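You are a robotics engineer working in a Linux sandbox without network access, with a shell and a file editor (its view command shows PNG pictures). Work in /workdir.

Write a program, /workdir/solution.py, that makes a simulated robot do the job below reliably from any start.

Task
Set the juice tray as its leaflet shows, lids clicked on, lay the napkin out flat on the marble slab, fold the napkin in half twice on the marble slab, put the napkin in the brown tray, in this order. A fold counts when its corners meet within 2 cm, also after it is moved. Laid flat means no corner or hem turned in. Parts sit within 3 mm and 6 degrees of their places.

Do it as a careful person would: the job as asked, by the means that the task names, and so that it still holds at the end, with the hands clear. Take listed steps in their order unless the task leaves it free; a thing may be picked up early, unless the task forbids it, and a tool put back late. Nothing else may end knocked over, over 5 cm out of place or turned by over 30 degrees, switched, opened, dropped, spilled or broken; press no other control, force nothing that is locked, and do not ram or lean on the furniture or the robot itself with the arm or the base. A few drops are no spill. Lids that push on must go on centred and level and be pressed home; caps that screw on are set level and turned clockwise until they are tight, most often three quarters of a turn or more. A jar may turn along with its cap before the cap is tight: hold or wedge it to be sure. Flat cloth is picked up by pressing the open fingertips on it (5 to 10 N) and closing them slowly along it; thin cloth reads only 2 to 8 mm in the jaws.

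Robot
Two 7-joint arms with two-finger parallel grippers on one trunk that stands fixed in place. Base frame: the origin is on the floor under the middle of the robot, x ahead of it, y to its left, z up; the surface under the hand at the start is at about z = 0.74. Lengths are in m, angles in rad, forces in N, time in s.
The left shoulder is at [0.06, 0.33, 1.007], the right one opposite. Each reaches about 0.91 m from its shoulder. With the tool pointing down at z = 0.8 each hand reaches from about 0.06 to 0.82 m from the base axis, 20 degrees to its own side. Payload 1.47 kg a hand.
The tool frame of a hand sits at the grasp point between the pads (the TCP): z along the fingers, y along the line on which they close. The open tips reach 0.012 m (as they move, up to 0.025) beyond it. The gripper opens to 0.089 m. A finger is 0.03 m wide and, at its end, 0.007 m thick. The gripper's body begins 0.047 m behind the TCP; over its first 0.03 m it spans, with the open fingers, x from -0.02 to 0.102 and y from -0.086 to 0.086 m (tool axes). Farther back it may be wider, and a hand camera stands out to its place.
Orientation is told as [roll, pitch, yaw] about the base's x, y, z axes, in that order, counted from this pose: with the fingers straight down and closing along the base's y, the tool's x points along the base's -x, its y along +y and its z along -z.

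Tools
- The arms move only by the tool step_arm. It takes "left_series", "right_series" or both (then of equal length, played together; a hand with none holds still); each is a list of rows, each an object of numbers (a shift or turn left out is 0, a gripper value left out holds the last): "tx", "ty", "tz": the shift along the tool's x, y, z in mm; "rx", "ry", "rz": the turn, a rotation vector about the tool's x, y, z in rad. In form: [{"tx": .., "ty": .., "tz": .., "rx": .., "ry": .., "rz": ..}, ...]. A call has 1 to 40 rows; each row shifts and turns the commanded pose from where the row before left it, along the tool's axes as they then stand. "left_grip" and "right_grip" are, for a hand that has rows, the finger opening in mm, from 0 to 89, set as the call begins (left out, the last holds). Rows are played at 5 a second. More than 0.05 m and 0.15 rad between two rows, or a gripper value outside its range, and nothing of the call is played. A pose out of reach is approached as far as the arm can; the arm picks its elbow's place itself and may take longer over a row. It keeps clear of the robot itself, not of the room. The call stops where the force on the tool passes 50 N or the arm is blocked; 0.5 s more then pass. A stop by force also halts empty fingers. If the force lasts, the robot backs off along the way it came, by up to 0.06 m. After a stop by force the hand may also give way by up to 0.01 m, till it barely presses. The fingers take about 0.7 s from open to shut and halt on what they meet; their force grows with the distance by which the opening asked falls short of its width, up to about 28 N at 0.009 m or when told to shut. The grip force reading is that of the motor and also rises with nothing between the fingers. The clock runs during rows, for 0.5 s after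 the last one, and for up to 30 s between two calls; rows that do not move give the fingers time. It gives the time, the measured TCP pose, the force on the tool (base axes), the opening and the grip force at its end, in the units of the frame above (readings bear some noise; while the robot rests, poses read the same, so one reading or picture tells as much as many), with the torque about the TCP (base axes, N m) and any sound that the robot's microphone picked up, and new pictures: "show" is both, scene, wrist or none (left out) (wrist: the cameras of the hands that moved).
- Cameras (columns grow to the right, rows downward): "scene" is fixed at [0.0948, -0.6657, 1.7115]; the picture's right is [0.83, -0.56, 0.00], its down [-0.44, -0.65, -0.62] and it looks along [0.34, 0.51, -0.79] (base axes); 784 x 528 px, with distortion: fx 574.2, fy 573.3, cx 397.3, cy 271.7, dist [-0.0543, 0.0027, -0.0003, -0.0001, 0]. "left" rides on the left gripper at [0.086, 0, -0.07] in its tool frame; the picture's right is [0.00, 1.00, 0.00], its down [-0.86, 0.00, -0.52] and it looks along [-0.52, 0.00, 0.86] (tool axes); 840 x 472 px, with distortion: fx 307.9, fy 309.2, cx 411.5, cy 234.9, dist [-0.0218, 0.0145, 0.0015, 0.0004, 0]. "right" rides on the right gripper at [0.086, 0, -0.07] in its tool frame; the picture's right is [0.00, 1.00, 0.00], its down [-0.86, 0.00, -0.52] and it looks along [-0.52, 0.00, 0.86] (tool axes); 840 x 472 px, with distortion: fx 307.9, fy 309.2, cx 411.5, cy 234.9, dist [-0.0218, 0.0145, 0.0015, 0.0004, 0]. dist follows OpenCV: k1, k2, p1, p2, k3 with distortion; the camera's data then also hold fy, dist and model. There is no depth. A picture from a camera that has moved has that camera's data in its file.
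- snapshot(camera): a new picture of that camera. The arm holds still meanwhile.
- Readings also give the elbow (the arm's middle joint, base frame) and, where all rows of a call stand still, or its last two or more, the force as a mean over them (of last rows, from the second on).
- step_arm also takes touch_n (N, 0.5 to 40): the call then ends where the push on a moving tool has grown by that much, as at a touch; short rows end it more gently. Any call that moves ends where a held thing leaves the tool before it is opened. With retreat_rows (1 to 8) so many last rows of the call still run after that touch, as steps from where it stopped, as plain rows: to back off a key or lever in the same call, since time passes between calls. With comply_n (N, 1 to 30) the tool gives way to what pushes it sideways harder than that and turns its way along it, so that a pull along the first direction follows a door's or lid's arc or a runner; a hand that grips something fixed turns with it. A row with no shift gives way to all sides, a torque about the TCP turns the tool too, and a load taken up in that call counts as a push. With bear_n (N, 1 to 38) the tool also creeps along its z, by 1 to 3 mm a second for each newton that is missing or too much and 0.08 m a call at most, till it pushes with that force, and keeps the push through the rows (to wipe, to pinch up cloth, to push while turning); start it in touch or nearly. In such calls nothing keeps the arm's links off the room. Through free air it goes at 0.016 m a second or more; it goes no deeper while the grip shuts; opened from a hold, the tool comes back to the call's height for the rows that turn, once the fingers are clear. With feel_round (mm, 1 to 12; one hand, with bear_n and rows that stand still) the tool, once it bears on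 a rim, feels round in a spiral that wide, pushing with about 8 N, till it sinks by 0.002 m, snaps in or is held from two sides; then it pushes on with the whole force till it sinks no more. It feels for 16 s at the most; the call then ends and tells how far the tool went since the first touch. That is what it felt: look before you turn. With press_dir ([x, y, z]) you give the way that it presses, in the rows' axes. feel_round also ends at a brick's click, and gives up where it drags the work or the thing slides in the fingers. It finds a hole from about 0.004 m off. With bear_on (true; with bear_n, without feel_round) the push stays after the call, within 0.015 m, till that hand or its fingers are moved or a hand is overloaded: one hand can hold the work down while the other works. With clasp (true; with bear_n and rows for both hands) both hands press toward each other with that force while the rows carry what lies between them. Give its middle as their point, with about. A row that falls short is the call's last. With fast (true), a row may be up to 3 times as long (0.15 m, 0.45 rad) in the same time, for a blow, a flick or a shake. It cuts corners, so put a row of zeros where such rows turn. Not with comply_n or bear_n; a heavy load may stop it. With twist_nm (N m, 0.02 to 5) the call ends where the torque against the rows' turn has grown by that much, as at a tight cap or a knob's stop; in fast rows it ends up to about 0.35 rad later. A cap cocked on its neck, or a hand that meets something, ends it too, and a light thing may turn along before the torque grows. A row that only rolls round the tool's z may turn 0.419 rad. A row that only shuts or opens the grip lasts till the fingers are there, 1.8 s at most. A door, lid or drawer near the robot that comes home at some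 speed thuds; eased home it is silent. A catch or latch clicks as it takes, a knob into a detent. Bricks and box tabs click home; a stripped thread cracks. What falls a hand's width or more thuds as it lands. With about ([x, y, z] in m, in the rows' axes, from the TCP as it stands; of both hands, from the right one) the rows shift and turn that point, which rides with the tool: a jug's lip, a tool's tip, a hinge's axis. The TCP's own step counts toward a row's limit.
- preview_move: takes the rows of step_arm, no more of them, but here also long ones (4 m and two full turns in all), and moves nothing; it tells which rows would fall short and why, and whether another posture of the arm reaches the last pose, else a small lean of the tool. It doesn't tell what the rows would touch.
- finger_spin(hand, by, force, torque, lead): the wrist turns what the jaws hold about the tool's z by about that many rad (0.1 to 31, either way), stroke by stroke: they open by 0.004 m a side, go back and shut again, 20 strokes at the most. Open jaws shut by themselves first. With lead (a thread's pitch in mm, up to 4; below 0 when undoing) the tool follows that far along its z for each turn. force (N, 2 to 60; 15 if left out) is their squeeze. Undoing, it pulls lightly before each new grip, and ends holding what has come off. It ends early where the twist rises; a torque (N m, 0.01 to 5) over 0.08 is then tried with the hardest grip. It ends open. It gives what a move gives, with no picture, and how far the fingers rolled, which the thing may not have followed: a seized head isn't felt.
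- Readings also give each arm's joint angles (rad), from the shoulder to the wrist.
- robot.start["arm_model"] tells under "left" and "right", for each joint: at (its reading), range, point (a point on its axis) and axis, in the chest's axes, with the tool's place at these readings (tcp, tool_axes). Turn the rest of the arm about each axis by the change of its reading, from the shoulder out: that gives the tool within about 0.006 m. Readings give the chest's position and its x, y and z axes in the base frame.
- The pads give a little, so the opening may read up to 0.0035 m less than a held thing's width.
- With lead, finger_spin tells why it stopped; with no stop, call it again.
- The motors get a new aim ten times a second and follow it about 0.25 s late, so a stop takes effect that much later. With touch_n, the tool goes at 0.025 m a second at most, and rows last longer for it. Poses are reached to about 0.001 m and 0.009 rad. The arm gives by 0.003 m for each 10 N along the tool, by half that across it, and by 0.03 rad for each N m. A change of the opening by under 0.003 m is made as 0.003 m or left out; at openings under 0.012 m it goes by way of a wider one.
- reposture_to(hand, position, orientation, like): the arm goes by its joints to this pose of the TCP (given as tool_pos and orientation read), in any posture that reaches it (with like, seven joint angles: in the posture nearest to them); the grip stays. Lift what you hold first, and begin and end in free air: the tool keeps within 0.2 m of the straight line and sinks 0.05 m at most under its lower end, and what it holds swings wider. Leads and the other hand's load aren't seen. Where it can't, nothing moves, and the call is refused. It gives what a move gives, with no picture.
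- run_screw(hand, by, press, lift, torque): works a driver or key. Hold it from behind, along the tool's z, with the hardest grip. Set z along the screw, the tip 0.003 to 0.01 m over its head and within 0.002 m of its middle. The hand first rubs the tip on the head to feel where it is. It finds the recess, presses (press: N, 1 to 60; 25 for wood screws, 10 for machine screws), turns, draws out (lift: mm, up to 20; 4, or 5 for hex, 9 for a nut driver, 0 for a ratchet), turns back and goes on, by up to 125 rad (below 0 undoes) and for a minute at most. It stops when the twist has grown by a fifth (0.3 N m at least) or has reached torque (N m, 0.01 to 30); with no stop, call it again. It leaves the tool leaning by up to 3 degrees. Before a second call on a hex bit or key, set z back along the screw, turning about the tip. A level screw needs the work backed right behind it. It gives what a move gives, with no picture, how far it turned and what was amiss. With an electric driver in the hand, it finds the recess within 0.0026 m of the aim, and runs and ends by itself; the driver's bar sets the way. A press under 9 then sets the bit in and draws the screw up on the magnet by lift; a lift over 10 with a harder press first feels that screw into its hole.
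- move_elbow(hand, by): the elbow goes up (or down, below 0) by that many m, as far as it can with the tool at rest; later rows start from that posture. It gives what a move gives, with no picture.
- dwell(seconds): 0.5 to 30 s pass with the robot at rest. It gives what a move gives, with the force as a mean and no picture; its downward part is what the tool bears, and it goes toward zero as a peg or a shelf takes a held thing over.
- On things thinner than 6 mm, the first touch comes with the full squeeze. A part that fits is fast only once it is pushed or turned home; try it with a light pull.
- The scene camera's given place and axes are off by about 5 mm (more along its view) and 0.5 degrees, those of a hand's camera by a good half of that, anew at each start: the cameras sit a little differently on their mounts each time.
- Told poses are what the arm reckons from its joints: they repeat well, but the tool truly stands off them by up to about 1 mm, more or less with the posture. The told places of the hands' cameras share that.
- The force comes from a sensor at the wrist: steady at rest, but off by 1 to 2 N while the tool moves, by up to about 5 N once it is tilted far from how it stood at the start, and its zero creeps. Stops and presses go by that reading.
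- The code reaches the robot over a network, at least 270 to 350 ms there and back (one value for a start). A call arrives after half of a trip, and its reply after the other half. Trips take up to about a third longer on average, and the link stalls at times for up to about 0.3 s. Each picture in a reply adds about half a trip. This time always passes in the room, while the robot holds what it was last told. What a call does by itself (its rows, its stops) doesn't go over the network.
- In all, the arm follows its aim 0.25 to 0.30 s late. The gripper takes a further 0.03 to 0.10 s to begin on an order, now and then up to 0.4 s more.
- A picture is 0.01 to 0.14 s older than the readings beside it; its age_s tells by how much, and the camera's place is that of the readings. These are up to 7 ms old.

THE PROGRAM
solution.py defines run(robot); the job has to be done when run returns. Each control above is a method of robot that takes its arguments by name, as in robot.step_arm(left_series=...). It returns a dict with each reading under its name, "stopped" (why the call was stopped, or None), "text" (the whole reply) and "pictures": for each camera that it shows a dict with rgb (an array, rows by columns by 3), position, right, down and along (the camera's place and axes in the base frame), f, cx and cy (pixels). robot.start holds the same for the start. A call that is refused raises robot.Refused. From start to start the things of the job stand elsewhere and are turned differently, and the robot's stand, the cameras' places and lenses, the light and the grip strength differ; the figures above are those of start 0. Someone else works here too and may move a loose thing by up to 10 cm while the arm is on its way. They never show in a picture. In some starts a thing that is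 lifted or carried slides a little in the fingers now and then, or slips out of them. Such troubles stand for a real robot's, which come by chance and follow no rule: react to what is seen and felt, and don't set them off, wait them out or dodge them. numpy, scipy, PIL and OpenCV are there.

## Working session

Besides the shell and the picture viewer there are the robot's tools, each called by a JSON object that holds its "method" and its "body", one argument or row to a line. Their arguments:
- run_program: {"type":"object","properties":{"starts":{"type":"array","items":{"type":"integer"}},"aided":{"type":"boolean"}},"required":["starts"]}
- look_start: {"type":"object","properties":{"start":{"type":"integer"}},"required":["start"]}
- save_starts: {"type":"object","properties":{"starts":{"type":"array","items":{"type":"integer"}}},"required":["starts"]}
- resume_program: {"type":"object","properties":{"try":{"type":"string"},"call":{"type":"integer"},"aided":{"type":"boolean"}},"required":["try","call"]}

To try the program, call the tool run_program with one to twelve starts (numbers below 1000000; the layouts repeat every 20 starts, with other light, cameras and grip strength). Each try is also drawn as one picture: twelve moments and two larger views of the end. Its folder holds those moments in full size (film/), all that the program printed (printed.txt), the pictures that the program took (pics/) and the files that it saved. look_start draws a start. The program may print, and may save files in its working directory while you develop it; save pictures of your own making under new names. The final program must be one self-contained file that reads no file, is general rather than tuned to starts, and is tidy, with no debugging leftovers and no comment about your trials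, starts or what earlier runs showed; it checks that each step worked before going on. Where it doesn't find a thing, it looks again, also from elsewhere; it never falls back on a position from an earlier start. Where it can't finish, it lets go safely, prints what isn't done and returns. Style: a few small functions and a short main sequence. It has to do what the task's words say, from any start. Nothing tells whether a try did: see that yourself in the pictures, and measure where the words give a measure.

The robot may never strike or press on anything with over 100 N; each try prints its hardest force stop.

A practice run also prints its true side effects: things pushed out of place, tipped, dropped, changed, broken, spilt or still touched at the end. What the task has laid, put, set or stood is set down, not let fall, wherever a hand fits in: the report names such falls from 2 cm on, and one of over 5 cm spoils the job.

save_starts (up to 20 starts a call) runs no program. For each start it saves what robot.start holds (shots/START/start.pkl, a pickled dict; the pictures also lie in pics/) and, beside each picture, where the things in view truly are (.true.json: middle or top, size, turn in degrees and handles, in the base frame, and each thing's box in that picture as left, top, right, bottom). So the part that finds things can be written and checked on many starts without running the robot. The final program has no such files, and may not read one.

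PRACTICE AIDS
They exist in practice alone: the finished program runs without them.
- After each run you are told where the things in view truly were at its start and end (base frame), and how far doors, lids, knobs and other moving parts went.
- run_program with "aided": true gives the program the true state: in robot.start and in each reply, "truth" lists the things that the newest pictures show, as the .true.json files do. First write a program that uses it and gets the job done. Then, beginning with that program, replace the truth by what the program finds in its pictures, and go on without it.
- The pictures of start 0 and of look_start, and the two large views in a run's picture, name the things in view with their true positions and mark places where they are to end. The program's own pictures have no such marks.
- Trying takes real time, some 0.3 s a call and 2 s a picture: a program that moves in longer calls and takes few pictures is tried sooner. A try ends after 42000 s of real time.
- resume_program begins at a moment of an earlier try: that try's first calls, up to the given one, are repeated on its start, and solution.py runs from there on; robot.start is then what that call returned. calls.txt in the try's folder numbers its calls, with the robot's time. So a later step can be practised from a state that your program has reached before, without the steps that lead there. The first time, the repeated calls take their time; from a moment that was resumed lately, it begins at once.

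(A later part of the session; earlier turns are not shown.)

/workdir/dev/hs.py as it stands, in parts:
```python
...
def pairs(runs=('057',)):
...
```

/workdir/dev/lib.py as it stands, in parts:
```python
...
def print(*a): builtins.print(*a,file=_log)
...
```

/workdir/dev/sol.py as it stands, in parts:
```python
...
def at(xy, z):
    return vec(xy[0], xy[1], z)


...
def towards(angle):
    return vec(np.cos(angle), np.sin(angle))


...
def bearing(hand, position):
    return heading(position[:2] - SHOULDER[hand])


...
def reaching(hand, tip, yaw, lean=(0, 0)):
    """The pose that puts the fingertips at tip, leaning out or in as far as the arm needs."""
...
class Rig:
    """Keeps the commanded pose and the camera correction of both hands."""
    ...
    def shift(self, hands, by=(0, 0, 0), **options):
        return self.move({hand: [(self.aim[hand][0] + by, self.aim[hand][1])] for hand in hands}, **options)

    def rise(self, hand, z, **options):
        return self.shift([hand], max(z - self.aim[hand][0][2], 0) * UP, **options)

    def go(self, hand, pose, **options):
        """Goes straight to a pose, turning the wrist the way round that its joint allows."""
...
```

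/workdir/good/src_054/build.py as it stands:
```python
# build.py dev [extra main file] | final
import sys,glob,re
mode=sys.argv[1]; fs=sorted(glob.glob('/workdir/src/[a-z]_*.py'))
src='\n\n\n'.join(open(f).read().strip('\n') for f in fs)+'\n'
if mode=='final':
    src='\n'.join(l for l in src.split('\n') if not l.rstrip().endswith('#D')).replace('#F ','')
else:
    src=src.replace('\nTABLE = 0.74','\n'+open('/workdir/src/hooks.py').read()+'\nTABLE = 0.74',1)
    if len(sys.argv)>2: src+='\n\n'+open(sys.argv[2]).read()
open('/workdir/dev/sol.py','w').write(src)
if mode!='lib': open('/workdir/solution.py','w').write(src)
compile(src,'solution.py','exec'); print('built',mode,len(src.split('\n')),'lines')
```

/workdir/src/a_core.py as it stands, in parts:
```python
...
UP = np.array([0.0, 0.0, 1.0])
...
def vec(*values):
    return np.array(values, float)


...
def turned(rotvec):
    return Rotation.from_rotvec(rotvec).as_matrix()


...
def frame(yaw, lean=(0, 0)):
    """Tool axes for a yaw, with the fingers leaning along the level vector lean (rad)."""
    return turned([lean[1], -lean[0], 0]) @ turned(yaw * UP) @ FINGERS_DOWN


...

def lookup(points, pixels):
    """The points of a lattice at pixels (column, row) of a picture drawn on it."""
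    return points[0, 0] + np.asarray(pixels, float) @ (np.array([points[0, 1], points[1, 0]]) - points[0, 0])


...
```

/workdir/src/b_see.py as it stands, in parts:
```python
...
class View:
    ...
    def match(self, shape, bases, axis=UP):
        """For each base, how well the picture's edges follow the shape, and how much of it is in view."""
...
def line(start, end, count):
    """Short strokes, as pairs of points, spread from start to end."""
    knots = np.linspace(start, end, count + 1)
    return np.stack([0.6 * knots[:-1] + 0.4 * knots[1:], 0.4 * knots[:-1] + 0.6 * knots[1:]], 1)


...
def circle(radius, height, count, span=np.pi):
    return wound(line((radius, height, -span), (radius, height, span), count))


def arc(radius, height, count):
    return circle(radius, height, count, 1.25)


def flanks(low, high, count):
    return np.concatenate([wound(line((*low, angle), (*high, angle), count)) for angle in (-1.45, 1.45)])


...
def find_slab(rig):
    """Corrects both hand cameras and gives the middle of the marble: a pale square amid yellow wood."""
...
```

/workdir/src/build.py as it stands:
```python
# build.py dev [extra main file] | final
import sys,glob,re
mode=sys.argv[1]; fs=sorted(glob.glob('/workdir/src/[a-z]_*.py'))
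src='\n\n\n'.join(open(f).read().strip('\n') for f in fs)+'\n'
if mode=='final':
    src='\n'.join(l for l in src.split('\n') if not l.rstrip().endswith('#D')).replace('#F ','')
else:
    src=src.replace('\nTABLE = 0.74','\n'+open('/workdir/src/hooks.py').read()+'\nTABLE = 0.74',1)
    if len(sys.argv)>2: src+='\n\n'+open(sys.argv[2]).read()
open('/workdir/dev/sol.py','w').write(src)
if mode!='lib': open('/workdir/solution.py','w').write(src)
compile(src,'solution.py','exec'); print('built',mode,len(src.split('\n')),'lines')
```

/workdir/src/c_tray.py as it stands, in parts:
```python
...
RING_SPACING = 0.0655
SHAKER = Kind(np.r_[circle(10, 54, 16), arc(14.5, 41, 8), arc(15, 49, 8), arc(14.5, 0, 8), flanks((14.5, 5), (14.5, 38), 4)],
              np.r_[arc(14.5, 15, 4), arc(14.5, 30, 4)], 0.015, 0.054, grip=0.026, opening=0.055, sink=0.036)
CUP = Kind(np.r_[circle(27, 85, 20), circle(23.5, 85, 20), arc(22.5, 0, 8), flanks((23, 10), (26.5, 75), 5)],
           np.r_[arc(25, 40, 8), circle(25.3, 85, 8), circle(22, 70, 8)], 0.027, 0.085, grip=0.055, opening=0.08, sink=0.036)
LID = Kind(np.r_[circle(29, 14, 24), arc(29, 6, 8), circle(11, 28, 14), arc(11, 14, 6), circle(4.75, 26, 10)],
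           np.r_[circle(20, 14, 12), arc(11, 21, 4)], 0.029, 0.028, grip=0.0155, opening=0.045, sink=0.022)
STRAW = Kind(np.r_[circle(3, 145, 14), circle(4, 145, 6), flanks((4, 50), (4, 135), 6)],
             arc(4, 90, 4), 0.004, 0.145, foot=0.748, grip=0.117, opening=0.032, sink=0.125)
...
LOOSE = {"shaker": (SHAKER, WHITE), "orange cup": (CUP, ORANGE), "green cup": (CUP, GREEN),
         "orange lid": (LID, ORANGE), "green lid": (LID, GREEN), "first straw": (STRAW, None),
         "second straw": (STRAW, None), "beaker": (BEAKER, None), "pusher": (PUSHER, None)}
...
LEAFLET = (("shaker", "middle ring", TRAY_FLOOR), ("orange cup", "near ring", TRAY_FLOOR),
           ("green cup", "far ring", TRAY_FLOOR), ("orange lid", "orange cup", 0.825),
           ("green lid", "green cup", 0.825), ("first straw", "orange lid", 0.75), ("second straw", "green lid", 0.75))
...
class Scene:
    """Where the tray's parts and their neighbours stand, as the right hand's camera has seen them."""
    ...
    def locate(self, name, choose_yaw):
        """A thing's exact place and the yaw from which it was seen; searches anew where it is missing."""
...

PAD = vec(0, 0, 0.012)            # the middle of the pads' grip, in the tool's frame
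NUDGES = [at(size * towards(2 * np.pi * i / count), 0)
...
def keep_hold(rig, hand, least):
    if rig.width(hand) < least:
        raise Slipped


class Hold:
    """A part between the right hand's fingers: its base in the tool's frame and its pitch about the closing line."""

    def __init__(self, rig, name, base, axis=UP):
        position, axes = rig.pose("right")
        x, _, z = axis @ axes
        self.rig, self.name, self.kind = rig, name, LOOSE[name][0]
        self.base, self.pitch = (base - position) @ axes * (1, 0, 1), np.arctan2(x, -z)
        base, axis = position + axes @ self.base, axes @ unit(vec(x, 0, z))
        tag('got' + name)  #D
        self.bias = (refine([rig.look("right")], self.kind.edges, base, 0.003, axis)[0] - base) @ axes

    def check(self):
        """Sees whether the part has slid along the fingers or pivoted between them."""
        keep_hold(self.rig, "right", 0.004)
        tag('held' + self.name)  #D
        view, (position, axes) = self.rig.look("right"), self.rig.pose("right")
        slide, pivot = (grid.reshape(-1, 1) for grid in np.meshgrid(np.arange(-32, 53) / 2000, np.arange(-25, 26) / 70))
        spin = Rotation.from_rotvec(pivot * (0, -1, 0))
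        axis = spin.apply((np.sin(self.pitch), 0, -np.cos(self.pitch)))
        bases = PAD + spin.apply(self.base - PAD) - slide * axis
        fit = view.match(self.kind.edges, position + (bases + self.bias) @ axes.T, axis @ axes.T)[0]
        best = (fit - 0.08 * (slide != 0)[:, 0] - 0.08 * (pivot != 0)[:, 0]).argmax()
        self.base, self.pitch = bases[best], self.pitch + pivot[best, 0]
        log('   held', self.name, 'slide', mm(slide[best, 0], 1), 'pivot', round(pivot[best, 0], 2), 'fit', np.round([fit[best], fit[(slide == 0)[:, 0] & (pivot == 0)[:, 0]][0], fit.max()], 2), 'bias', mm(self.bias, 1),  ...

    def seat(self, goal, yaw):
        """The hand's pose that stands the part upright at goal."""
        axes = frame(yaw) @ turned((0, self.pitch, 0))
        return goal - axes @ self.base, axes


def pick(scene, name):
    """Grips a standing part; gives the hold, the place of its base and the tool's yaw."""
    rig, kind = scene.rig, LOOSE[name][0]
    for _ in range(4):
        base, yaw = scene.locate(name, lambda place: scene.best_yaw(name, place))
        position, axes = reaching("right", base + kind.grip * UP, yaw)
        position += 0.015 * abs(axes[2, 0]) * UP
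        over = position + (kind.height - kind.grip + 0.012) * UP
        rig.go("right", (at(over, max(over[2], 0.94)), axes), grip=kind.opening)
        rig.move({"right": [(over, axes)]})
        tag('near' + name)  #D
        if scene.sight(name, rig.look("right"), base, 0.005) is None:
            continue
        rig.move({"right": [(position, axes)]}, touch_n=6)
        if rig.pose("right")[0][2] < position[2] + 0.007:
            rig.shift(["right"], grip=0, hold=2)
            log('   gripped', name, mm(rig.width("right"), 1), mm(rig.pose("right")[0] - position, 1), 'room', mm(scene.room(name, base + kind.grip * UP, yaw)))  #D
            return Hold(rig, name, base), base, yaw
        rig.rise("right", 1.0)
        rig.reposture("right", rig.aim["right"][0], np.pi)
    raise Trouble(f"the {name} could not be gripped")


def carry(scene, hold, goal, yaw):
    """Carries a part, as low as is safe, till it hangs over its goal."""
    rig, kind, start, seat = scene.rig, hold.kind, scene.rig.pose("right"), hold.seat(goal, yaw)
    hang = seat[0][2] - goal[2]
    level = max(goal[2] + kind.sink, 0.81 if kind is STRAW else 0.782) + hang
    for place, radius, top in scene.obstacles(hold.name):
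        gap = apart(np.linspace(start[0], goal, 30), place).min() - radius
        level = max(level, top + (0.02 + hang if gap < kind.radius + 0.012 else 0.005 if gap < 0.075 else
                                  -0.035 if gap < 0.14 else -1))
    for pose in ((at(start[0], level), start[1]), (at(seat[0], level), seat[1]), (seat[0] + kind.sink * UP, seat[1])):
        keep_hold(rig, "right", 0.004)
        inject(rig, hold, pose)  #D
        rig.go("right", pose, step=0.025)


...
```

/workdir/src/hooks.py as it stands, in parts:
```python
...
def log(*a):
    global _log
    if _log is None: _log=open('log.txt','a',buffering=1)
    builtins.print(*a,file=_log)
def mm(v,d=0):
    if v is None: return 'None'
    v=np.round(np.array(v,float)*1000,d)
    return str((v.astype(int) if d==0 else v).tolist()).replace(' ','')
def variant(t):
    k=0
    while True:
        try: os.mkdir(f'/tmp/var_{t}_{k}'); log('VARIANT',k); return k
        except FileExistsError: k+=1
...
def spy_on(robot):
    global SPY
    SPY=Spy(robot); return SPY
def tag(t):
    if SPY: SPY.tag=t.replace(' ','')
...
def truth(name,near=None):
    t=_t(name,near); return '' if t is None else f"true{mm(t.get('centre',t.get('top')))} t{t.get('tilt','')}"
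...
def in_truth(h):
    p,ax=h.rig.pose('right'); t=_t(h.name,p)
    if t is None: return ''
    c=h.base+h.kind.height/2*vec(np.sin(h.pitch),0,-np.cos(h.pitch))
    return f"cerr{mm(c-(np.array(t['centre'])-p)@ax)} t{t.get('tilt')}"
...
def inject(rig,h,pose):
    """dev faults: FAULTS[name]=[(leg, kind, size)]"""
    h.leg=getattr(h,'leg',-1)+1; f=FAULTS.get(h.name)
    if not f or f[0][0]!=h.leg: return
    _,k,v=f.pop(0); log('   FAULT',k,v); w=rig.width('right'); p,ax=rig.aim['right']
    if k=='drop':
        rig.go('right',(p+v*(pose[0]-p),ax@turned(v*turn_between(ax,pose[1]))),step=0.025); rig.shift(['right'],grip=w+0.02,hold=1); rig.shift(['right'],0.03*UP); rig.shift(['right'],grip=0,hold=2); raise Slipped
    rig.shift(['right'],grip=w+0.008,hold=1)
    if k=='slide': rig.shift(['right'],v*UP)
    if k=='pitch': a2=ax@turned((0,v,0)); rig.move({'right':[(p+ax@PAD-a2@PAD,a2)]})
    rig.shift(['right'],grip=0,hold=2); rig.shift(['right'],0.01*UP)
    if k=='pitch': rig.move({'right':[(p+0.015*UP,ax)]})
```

```bash
cd /workdir/dev && cat > hs2.py <<'E'
from hs import *
P=pairs(sys.argv[1].split(',') if sys.argv[1:] else ('057',))
SH={SHAKER:np.r_[circle(10,53.5,16),arc(14.75,42,8),arc(14.75,49.5,8),arc(15,0,12),flanks((15,3),(15,24),4)],
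 CUP:np.r_[circle(27,85,20),circle(23.75,85,20),arc(22.5,0.5,12),flanks((23,10),(26.5,75),5)],
 LID:np.r_[circle(28.75,13.5,24),arc(29,6,10),circle(10.75,28,14),arc(11,14,6),circle(4.75,26,10)],
 STRAW:np.r_[circle(2.75,145,14),circle(4,145,6),flanks((4,50),(4,135),6)]}
def search(view,pose,shape,base,pitch,slides,pivots,xs,ys,pen=0):
    position,axes=pose
    s,p,x,y=(g.reshape(-1,1) for g in np.meshgrid(slides,pivots,xs,ys))
    spin=Rotation.from_rotvec(p*(0,-1,0)); axis=spin.apply((np.sin(pitch),0,-np.cos(pitch)))
    bases=PAD+spin.apply(base-PAD)-s*axis+np.c_[x,y,0*x]
    fit=np.concatenate([view.match(shape,position+bases[i:i+9000]@axes.T,axis[i:i+9000]@axes.T)[0] for i in range(0,len(s),9000)])
    i=(fit-pen*(abs(s[:,0])>1e-6)-pen*(abs(p[:,0])>1e-6)).argmax()
    z=fit[(abs(s[:,0])<1e-6)&(abs(p[:,0])<1e-6)].max()
    return bases[i],pitch+p[i,0],s[i,0],p[i,0],fit[i],fit[i]-z
r=lambda n,st:np.arange(-n,n+1)*st
for kind in SH:
  o=[]
  for q in [q for q in P if q['kind'] is kind]:
    pos,ax=q['poses'][0]; b0=(at(pos+ax@q['cs'][0],q['z'])-pos)@ax*(1,0,1); ph=np.arctan2(ax[2,0],-ax[2,2]); piv=kind in(SHAKER,CUP)
    b,ph2,s,p,f,_=search(q['views'][0],q['poses'][0],SH[kind],b0,ph,r(8,0.0005),r(3,0.015) if piv else [0.],r(8,0.0004),r(3,0.0003))
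    _,_,s2,p2,f2,g=search(q['views'][1],q['poses'][1],SH[kind],b,ph2,np.arange(-10,53)/2000,r(25,1/70) if piv else [0.],r(1,0.0004),r(1,0.0003),0.04)
    o.append(f"{q['id'][:3]} r{f:.2f}/{s*1000:.0f} s{s2*1000:.0f}/{(q['cs'][1]-q['cs'][0])[2]*1000:.0f}"+(f" p{p2:.2f}/{q['pitch']}" if piv else '')+f" f{f2:.2f}+{g:.2f}")
  print(' | '.join(o),'\n')
E
python hs2.py
```

```text
19s r0.79/-0 s19/18 p0.00/0.0 f0.87+0.64 | 31s r0.73/-0 s0/0 p-0.11/-0.1 f0.62+0.46 | 4sh r0.48/-0 s0/0 p-0.10/-0.09 f0.51+0.30 | 44s r0.57/-0 s-2/-2 p0.16/0.17 f0.72+0.51 | 65s r0.52/-1 s0/0 p0.10/0.1 f0.70+0.45 | 65s r0.52/-1 s0/-0 p0.00/0.0 f0.70+0.00 | 71s r0.80/-0 s-2/-2 p0.13/0.13 f0.71+0.48 

19o r0.67/0 s6/6 p0.00/0.0 f0.66+0.51 | 19g r0.55/0 s1/1 p0.09/0.1 f0.55+0.27 | 31o r0.61/0 s-2/-2 p0.00/0.0 f0.62+0.30 | 31g r0.62/0 s0/1 p-0.16/-0.16 f0.59+0.44 | 4or r0.67/0 s0/0 p0.00/0.0 f0.60+0.00 | 4gr r0.65/0 s0/1 p0.07/0.07 f0.54+0.22 | 44o r0.68/0 s7/8 p0.00/0.0 f0.70+0.54 | 44g r0.68/0 s5/5 p0.00/0.0 f0.61+0.47 | 65o r0.64/-0 s0/1 p0.00/0.0 f0.63+0.00 | 65g r0.66/-1 s0/-0 p0.00/0.0 f0.60+0.00 | 71o r0.52/-0 s0/1 p0.06/0.07 f0.65+0.39 | 71g r0.69/-0 s9/8 p0.01/0.0 f0.67+0.57 

19o r0.46/1 s2/1 f0.30+0.06 | 19g r0.62/0 s0/-1 f0.49+0.00 | 31o r0.50/0 s5/5 f0.55+0.41 | 31g r0.57/-0 s2/1 f0.36+0.13 | 4or r0.52/1 s6/6 f0.53+0.38 | 4gr r0.42/1 s4/5 f0.54+0.37 | 44o r0.54/0 s0/0 f0.56+0.00 | 44g r0.51/0 s6/7 f0.53+0.45 | 65o r0.52/0 s0/-0 f0.56+0.00 | 65g r0.56/-1 s0/-1 f0.61+0.00 | 71o r0.46/-0 s8/7 f0.50+0.38 | 71g r0.54/0 s6/6 f0.53+0.40 

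19s r0.59/3 s11/11 f0.71+0.43 | 19s r0.61/2 s6/7 f0.74+0.35 | 31s r0.71/-0 s0/-0 f0.74+0.00 | 31s r0.71/-1 s10/12 f0.65+0.24 | 4st r0.59/2 s11/13 f0.67+0.33 | 4st r0.67/1 s0/-0 f0.58+0.00 | 44s r0.69/-1 s0/1 f0.70+0.00 | 44s r0.76/0 s0/1 f0.70+0.00 | 65s r0.66/-0 s0/-0 f0.66+0.00 | 65s r0.61/1 s0/-0 f0.66+0.00 | 71s r0.68/-1 s0/1 f0.74+0.00 | 71s r0.74/0 s0/1 f0.65+0.00 
```

```bash
cd /workdir/dev && sed 's/piv=kind in(SHAKER,CUP)/piv=True/; s/^for kind in SH:/for kind in (LID,STRAW):/; s/flanks((4,50),(4,135),6)\]}/flanks((4,50),(4,135),6),arc(4,0,4)]}/' hs2.py > hs3.py && python hs3.py
```

```text
19o r0.48/0 s0/1 p-0.17/-0.18 f0.47+0.26 | 19g r0.63/0 s0/-1 p0.00/0.0 f0.51+0.00 | 31o r0.52/0 s6/5 p0.00/0.0 f0.56+0.42 | 31g r0.59/-0 s0/1 p-0.13/-0.1 f0.55+0.33 | 4or r0.52/1 s6/6 p0.00/0.0 f0.53+0.38 | 4gr r0.44/0 s4/5 p0.00/0.0 f0.57+0.39 | 44o r0.54/0 s0/0 p0.00/0.0 f0.56+0.00 | 44g r0.54/0 s6/7 p0.00/0.0 f0.54+0.46 | 65o r0.54/-0 s0/-0 p0.00/0.0 f0.58+0.00 | 65g r0.58/-1 s0/-1 p0.00/0.0 f0.59+0.00 | 71o r0.49/-0 s8/7 p0.00/0.0 f0.53+0.40 | 71g r0.55/0 s6/6 p0.00/0.0 f0.56+0.43 

19s r0.58/1 s10/11 p0.04/0.0 f0.70+0.50 | 19s r0.55/0 s6/7 p0.00/0.0 f0.74+0.38 | 31s r0.66/-0 s0/-0 p0.00/0.0 f0.66+0.00 | 31s r0.67/-2 s10/12 p0.00/0.0 f0.60+0.22 | 4st r0.50/2 s11/13 p0.00/0.0 f0.65+0.35 | 4st r0.62/2 s0/-0 p0.00/0.0 f0.53+0.00 | 44s r0.65/-1 s0/1 p-0.01/0.0 f0.67+0.07 | 44s r0.70/-0 s0/1 p0.00/0.0 f0.62+0.00 | 65s r0.58/-0 s0/-0 p0.00/0.0 f0.64+0.00 | 65s r0.54/0 s0/-0 p0.00/0.0 f0.61+0.00 | 71s r0.67/-2 s0/1 p0.00/0.0 f0.63+0.00 | 71s r0.73/-1 s0/1 p-0.01/0.0 f0.69+0.05 
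```

```bash
cd /workdir && python - <<'E'
p='src/c_tray.py'; s=open(p).read()
a=s.index('class Hold:'); b=s.index('def pick(scene, name):')
new='''class Hold:
    """How a part sits between the right hand's fingers.

    A seating is four numbers: the tool's x and y where the part's axis passes the pads,
    the length of the axis from there to the part's base, and its pitch about the closing line.
    """

    def __init__(self, rig, name, base, axis=UP):
        position, axes = rig.pose("right")
        (x, _, z), pitch = (base - position) @ axes, np.arctan2(axis @ axes[:, 0], -axis @ axes[:, 2])
        self.rig, self.name, self.kind = rig, name, LOOSE[name][0]
        self.seating = vec(x + (z - PADS) * np.tan(pitch), 0, (z - PADS) / np.cos(pitch), pitch)
        biases = combinations((8, 0.0004), (3, 0.0003), (8, 0.0005), (3, 0.015))
        tag('got' + name)  #D
        self.bias = biases[self.fits(self.seating + biases).argmax()]

    @staticmethod
    def in_tool(seating):
        """The part's base and axis in the tool's frame."""
        x, y, length, pitch = seating.T
        axis = np.stack([np.sin(pitch), 0 * pitch, -np.cos(pitch)], -1)
        return np.stack([x, y, PADS + 0 * x], -1) - (length * axis.T).T, axis

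    def fits(self, seatings):
        """How well a new picture bears out each of the seatings."""
        view, (position, axes), (bases, axis) = self.rig.look("right"), self.rig.pose("right"), self.in_tool(seatings)
        return view.match(self.kind.edges, position + bases @ axes.T, axis @ axes.T)[0]

    def check(self):
        """Sees whether the part has slid along the fingers or pivoted between them."""
        keep_hold(self.rig, "right", 0.004)
        changes = combinations((1, 0.0004), (1, 0.0003), (33, 0.0007), (22, 0.015))
        tag('held' + self.name)  #D
        fits = self.fits(self.seating + self.bias + changes)
        best = (fits - (changes != 0) @ (0, 0, 0.08, 0.1)).argmax()
        self.seating += changes[best] * (0, 0, 1, 1)
        log('   held', self.name, 'slide', mm(changes[best, 2], 1), 'pivot', round(changes[best, 3], 2), 'fit', np.round([fits[best], fits[(changes[:, 2:] == 0).all(1)].max(), fits.max()], 2), 'bias', mm(self.bias, 1), in_truth(self))  #D

    def pose(self, goal, yaw):
        """The hand's pose that stands the part upright at goal."""
        axes = frame(yaw) @ turned((0, self.seating[3], 0))
        return goal - axes @ self.in_tool(self.seating)[0], axes


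'''
s=s[:a]+new+s[b:]
s=s.replace("hold.seat(","hold.pose(")
s=s.replace("PAD = vec(0, 0, 0.012)            # the middle of the pads' grip, in the tool's frame","PADS = 0.012                      # the middle of the pads' grip beyond the TCP")
s=s.replace("np.r_[circle(10, 54, 16), arc(14.5, 41, 8), arc(15, 49, 8), arc(14.5, 0, 8), flanks((14.5, 5), (14.5, 38), 4)]","np.r_[circle(10, 53.5, 16), arc(14.7, 42, 8), arc(14.7, 49.5, 8), arc(15, 0, 10), flanks((15, 5), (15, 38), 4)]")
s=s.replace("circle(23.5, 85, 20), arc(22.5, 0, 8)","circle(23.7, 85, 20), arc(22.5, 0.5, 10)")
s=s.replace("np.r_[circle(29, 14, 24), arc(29, 6, 8), circle(11, 28, 14),","np.r_[circle(28.8, 13.5, 24), arc(29, 6, 8), circle(10.8, 28, 14),")
s=s.replace("np.r_[circle(3, 145, 14), circle(4, 145, 6)","np.r_[circle(2.8, 145, 14), circle(4, 145, 6)")
open(p,'w').write(s)
p='src/a_core.py'; s=open(p).read()
s=s.replace('''def lookup(points''','''def combinations(*ranges):
    """All rows of numbers from ranges round zero, each given as the count of steps to either side and their size."""
    values = [np.arange(-count, count + 1) * step for count, step in ranges]
    return np.stack(np.meshgrid(*values), -1).reshape(-1, len(ranges))


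def lookup(points''')
open(p,'w').write(s)
p='src/hooks.py'; s=open(p).read()
s=s.replace("c=h.base+h.kind.height/2*vec(np.sin(h.pitch),0,-np.cos(h.pitch))","b,a=h.in_tool(h.seating); c=b+h.kind.height/2*a").replace("p+ax@PAD-a2@PAD","p+(ax-a2)[:,2]*PADS")
open(p,'w').write(s)
E
python src/build.py lib; cd dev; cat > hs4.py <<'E'
from hs import *
import time
class R:
    def __init__(s,q): s.q=q; s.i=0
    def pose(s,h): return s.q['poses'][s.i]
    def look(s,h): return s.q['views'][s.i]
    def width(s,h): return 0.02
sol.in_truth=lambda h:''
rng=np.random.default_rng(0); o=[]; t=time.time()
for q in pairs(sys.argv[1].split(',') if sys.argv[1:] else ('057',)):
    r=R(q); pos,ax=q['poses'][0]; name=[n for n in LOOSE if LOOSE[n][0] is q['kind']][0]
    h=Hold(r,name,at(pos+ax@q['cs'][0]+rng.normal(0,0.0007,3),q['z'])); s0=h.seating.copy(); r.i=1; h.check(); d=h.seating-s0
    o.append((d[2]*1000-(q['cs'][1]-q['cs'][0])[2]*1000,d[3]-q['pitch'],d[2]*1000,q['pitch']))
o=np.array(o); print(o[:,0].round().astype(int),o[:,1].round(2),time.time()-t,len(o))
E
python hs4.py
```

```text
built lib 1288 lines
[ 1 -1 -1 -1  1  1  0  0 -1 -1  1 -1  0 -1  0  0 -1  0  0 -2  0  0 -1 -1  0  0 -1 -1  0  0 -1  0  0  1  0  0  0 -1  0  0  0 -1 -1] [ 0.    0.   -0.01  0.    0.    0.    0.    0.01  0.    0.01  0.   -0.04  0.    0.    0.    0.    0.    0.    0.    0.    0.   -0.01  0.    0.    0.    0.    0.    0.   -0.01  0.    0.    0.    0.
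  0.    0.    0.    0.01 -0.01  0.    0.    0.    0.    0.  ] 15.65029239654541 43
```

```bash
cd /workdir; mkdir -p good/src_057 && cp src/*.py good/src_057/ && cat > dev/x_d.py <<'E'
def run(robot):
    robot = spy_on(robot); rig = Rig(robot); k = variant('d58'); r = np.random.default_rng(k)
    scene = Scene(rig, find_slab(rig))
    for name, onto, level in (LEAFLET[i] for i in (3, 4, 0, 2)):
        try:
            scene.locate('middle ring', lambda p: np.pi) if not scene.places else 0
            hold, base, yaw = pick(scene, name)
            goal = at(scene.places[onto if 'ring' in onto else 'near ring'], level)
            spot = goal + r.uniform(0.1, 0.6) * (base - goal) * (1, 1, 0) + (0, 0.03 * ('lid' in name), 0)
            carry(scene, hold, spot, yaw)
            if 'lid' in name or r.random() < 0.7:
                p, ax = rig.aim['right']; rig.go('right', (p + 0.02 * UP, frame(yaw, r.uniform(0.5, 0.9) * towards(bearing('right', p) + r.choice([-1.6, 1.6])))))
            rig.shift(['right'], grip=rig.width('right') + 0.025, hold=3)
            centre = rig.pose('right')[0][:2]; scene.places.pop(name); scene.set.append(name)
            rig.rise('right', 1.0); tag('fell' + name)
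            for y in bearing("right", centre) + vec(1.1, np.pi, 5.2): rig.look("right", reaching("right", at(centre - 0.02 * towards(y), 0.98), y))
            log('FELL', name, mm(centre), truth(name))
        except (Trouble, Slipped): log(traceback.format_exc()[-200:])
E
python src/build.py dev dev/x_d.py
```

```text
built dev 1308 lines
```

{"method": "run_program", "body": {
  "starts": [1,2,3,7],
  "aided": true
}}

```text
start 1: the program ran to its end; ended at 265 s after 124 calls; force stops 0; side effects: jt shaker on the floor; jt lid orange on the floor; picture: runs/058_start1/film.png
truly, at the start (base frame, m): white spice shaker middle [0.394, -0.28, 0.767], turned 161.0 degrees; green juice cup middle [0.38, 0.045, 0.782], turned -125.0 degrees; steel straw middle [0.456, -0.309, 0.82], turned -117.0 degrees; orange juice cup middle [0.398, -0.06, 0.782], turned -89.0 degrees; steel straw middle [0.496, -0.329, 0.82], turned -117.0 degrees; green cup lid middle [0.326, -0.241, 0.754], turned 178.0 degrees; orange cup lid middle [0.342, -0.15, 0.754], turned 62.0 degrees; napkin middle [0.705, 0.302, 0.756], its own corners [[0.777, 0.391, 0.746], [0.805, 0.328, 0.747], [0.748, 0.169, 0.741], [0.601, 0.333, 0.741]], 36% lying open; marble slab top [0.465, 0.275, 0.74], turned -90.0 degrees; brown tray top [0.545, -0.035, 0.746], turned -90.0 degrees; brown tray middle [0.545, -0.09, 0.751], turned -90.0 degrees; steel straw holder middle [0.476, -0.319, 0.762], turned -117.0 degrees; black pulp beaker middle [0.355, -0.372, 0.767], turned -90.0 degrees; green pusher middle [0.52, -0.41, 0.781], turned -90.0 degrees; green froth sieve middle [0.44, -0.405, 0.752], turned -90.0 degrees; clear shot beaker middle [0.355, -0.457, 0.767],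 turned -90.0 degrees
truly, at the end (base frame, m): green juice cup middle [0.48, -0.114, 0.779], turned 125.0 degrees; steel straw middle [0.463, -0.317, 0.821], turned -117.0 degrees; orange juice cup middle [0.397, -0.06, 0.782], turned -89.0 degrees; steel straw middle [0.503, -0.337, 0.821], turned -117.0 degrees; green cup lid middle [0.479, -0.192, 0.766], turned 175.0 degrees; napkin middle [0.705, 0.302, 0.756], its own corners [[0.777, 0.391, 0.746], [0.805, 0.328, 0.747], [0.748, 0.169, 0.741], [0.601, 0.333, 0.741]], 36% lying open; marble slab top [0.465, 0.275, 0.74], turned -90.0 degrees; brown tray top [0.545, -0.035, 0.746], turned -90.0 degrees; brown tray middle [0.545, -0.09, 0.751], turned -90.0 degrees; steel straw holder middle [0.481, -0.324, 0.762], turned -117.0 degrees; leaflet middle [0.819, -0.091, 0.873], turned -81.0 degrees; black pulp beaker middle [0.355, -0.372, 0.767], turned -90.0 degrees; green pusher middle [0.52, -0.41, 0.781], turned -90.0 degrees; green froth sieve middle [0.44, -0.405, 0.752], turned -90.0 degrees

start 2: the program ran to its end; ended at 262 s after 125 calls; force stops 0; side effects: none; picture: runs/058_start2/film.png
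truly, at the start (base frame, m): white spice shaker middle [0.531, -0.29, 0.767], turned -88.0 degrees; green juice cup middle [0.402, -0.131, 0.782], turned -83.0 degrees; steel straw middle [0.618, -0.294, 0.82], turned -103.0 degrees; orange juice cup middle [0.4, 0.089, 0.783], turned -121.0 degrees; steel straw middle [0.661, -0.303, 0.82], turned -103.0 degrees; green cup lid middle [0.428, -0.217, 0.754], turned -95.0 degrees; orange cup lid middle [0.401, -0.297, 0.754], turned 176.0 degrees; napkin middle [0.708, 0.332, 0.756], its own corners [[0.807, 0.376, 0.754], [0.805, 0.294, 0.744], [0.66, 0.182, 0.764], [0.615, 0.416, 0.741]], 44% lying open; marble slab top [0.515, 0.275, 0.74], turned -90.0 degrees; brown tray top [0.595, -0.035, 0.746], turned -90.0 degrees; clear juicing bowl middle [0.43, -0.6, 0.767], turned -90.0 degrees; white wiper cage middle [0.42, -0.755, 0.771], turned -70.0 degrees; clear shot beaker middle [0.405, -0.457, 0.767], turned -90.0 degrees; orange shaft seal middle [0.505, -0.485, 0.746], turned -90.0 degrees; black pulp beaker middle [0.405, -0.372, 0.767], turned -90.0 degrees; red juicer base middle [0.615, -0.635, 0.805], turned -90.0 degrees
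truly, at the end (base frame, m): white spice shaker middle [0.649, -0.265, 0.757], turned 65.0 degrees; green juice cup middle [0.606, -0.194, 0.782], turned -86.0 degrees; steel straw middle [0.618, -0.294, 0.82], turned -103.0 degrees; orange juice cup middle [0.4, 0.089, 0.783], turned -121.0 degrees; steel straw middle [0.661, -0.304, 0.82], turned -103.0 degrees; green cup lid middle [0.469, -0.127, 0.764], turned -43.0 degrees; orange cup lid middle [0.523, -0.179, 0.761], turned 135.0 degrees; napkin middle [0.708, 0.332, 0.756], its own corners [[0.807, 0.376, 0.754], [0.805, 0.294, 0.744], [0.66, 0.182, 0.764], [0.615, 0.416, 0.741]], 44% lying open; marble slab top [0.515, 0.275, 0.74], turned -90.0 degrees; brown tray top [0.595, -0.035, 0.746], turned -90.0 degrees; brown tray middle [0.595, -0.09, 0.751], turned -90.0 degrees; steel straw holder middle [0.64, -0.299, 0.762], turned -103.0 degrees; green pusher middle [0.57, -0.41, 0.781], turned -90.0 degrees; black pulp beaker middle [0.405, -0.372, 0.767], turned -90.0 degrees; green froth sieve middle [0.49, -0.405, 0.752], turned -90.0 degrees; leaflet middle [0.862, -0.088, 0.873], turned -89.0 degrees

start 3: the program ran to its end; ended at 259 s after 125 calls; force stops 0; side effects: none; picture: runs/058_start3/film.png
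truly, at the start (base frame, m): white spice shaker middle [0.444, -0.357, 0.767], turned -85.0 degrees; green juice cup middle [0.329, 0.044, 0.783], turned 0.0 degrees; steel straw middle [0.551, -0.393, 0.82], turned -77.0 degrees; orange juice cup middle [0.312, -0.068, 0.782], turned 84.0 degrees; steel straw middle [0.594, -0.383, 0.82], turned -77.0 degrees; green cup lid middle [0.319, -0.308, 0.754], turned 128.0 degrees; orange cup lid middle [0.317, -0.189, 0.754], turned -129.0 degrees; napkin middle [0.658, 0.247, 0.754], its own corners [[0.72, 0.298, 0.768], [0.772, 0.245, 0.742], [0.665, 0.106, 0.776], [0.551, 0.286, 0.749]], 39% lying open; marble slab top [0.415, 0.225, 0.74], turned -90.0 degrees; brown tray top [0.495, -0.085, 0.746], turned -90.0 degrees; brown tray middle [0.495, -0.14, 0.751], turned -90.0 degrees; green pusher middle [0.47, -0.46, 0.781], turned -90.0 degrees; black pulp beaker middle [0.305, -0.422, 0.767], turned -90.0 degrees; steel straw holder middle [0.573, -0.388, 0.762], turned -77.0 degrees; green froth sieve middle [0.39, -0.455, 0.752], turned -90.0 degrees; leaflet middle [0.754, -0.033, 0.873], turned -89.0 degrees
truly, at the end (base frame, m): white spice shaker middle [0.461, -0.276, 0.764], turned -87.0 degrees; green juice cup middle [0.509, -0.106, 0.771], turned 4.0 degrees; steel straw middle [0.551, -0.393, 0.82], turned -77.0 degrees; orange juice cup middle [0.312, -0.068, 0.782], turned 84.0 degrees; steel straw middle [0.594, -0.383, 0.82], turned -77.0 degrees; green cup lid middle [0.237, -0.215, 0.754], turned 117.0 degrees; orange cup lid middle [0.433, -0.246, 0.764], turned -151.0 degrees; napkin middle [0.658, 0.247, 0.754], its own corners [[0.72, 0.298, 0.768], [0.772, 0.245, 0.742], [0.665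, 0.106, 0.776], [0.551, 0.286, 0.749]], 39% lying open; marble slab top [0.415, 0.225, 0.74], turned -90.0 degrees; brown tray top [0.495, -0.085, 0.746], turned -90.0 degrees; brown tray middle [0.495, -0.14, 0.751], turned -90.0 degrees; steel straw holder middle [0.573, -0.388, 0.762], turned -77.0 degrees; leaflet middle [0.754, -0.033, 0.873], turned -89.0 degrees; green pusher middle [0.47, -0.46, 0.781], turned -90.0 degrees; red feed hopper middle [0.565, -0.475, 0.76], turned -90.0 degrees; green froth sieve middle [0.39, -0.455, 0.752], turned -90.0 degrees

start 7: the program ran to its end; ended at 255 s after 124 calls; force stops 0; side effects: none; picture: runs/058_start7/film.png
truly, at the start (base frame, m): white spice shaker middle [0.487, -0.423, 0.767], turned 169.0 degrees; green juice cup middle [0.209, -0.042, 0.782], turned 42.0 degrees; steel straw middle [0.387, -0.398, 0.82], turned -82.0 degrees; orange juice cup middle [0.252, -0.136, 0.782], turned -69.0 degrees; steel straw middle [0.431, -0.392, 0.82], turned -82.0 degrees; green cup lid middle [0.287, -0.329, 0.754], turned -74.0 degrees; orange cup lid middle [0.235, -0.245, 0.754], turned -88.0 degrees; napkin middle [0.519, 0.201, 0.755], its own corners [[0.593, 0.254, 0.757], [0.625, 0.206, 0.741], [0.556, 0.066, 0.747], [0.391, 0.229, 0.741]], 41% lying open; marble slab top [0.365, 0.175, 0.74], turned -90.0 degrees; brown tray top [0.445, -0.135, 0.746], turned -90.0 degrees; brown tray middle [0.445, -0.19, 0.751], turned -90.0 degrees; steel straw holder middle [0.409, -0.395, 0.762], turned -82.0 degrees; leaflet middle [0.707, -0.221, 0.873], turned -83.0 degrees; green pusher middle [0.42, -0.51, 0.781], turned -90.0 degrees; black pulp beaker middle [0.255,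 -0.472, 0.767], turned -90.0 degrees; green froth sieve middle [0.34, -0.505, 0.752], turned -90.0 degrees
truly, at the end (base frame, m):
```

```bash
cd /workdir; ls; ls src good dev | head -100; wc -l src/*.py
```

```text
dev
good
pics
runs
shots
solution.py
src
start0
dev:
__pycache__
asm.py
calib.py
cl.py
core.py
ct.py
d_napkin_v1.py
data.py
dbg.py
dn.py
edge.py
fv.py
geo.py
hd.py
hs.py
hs2.py
hs3.py
hs4.py
ih.py
ih2.py
ih3.py
kin.py
last.sh
layouts.py
lib.py
log.txt
m1.png
m2.png
mkstate.py
mont.py
n1.py
n2.py
n3.py
n4.py
nv.py
o1.py
o2.py
off.py
orth.py
ortho.py
pics.py
pv.py
s1.py
s2.py
s3.py
s4.py
s5.py
s6.py
s7.py
s8.py
sh.py
sh2.py
sm.py
sol.py
state.json
t1.py
tcal.py
x_cl.py
x_d.py
x_f.py
x_g.py
x_off.py
x_t.py

good:
sol_054.py
src_054
src_057

src:
a_core.py
b_see.py
build.py
c_tray.py
d_napkin.py
hooks.py
z_main.py
  210 src/a_core.py
  181 src/b_see.py
   12 src/build.py
  335 src/c_tray.py
  441 src/d_napkin.py
   94 src/hooks.py
   17 src/z_main.py
 1290 total
```

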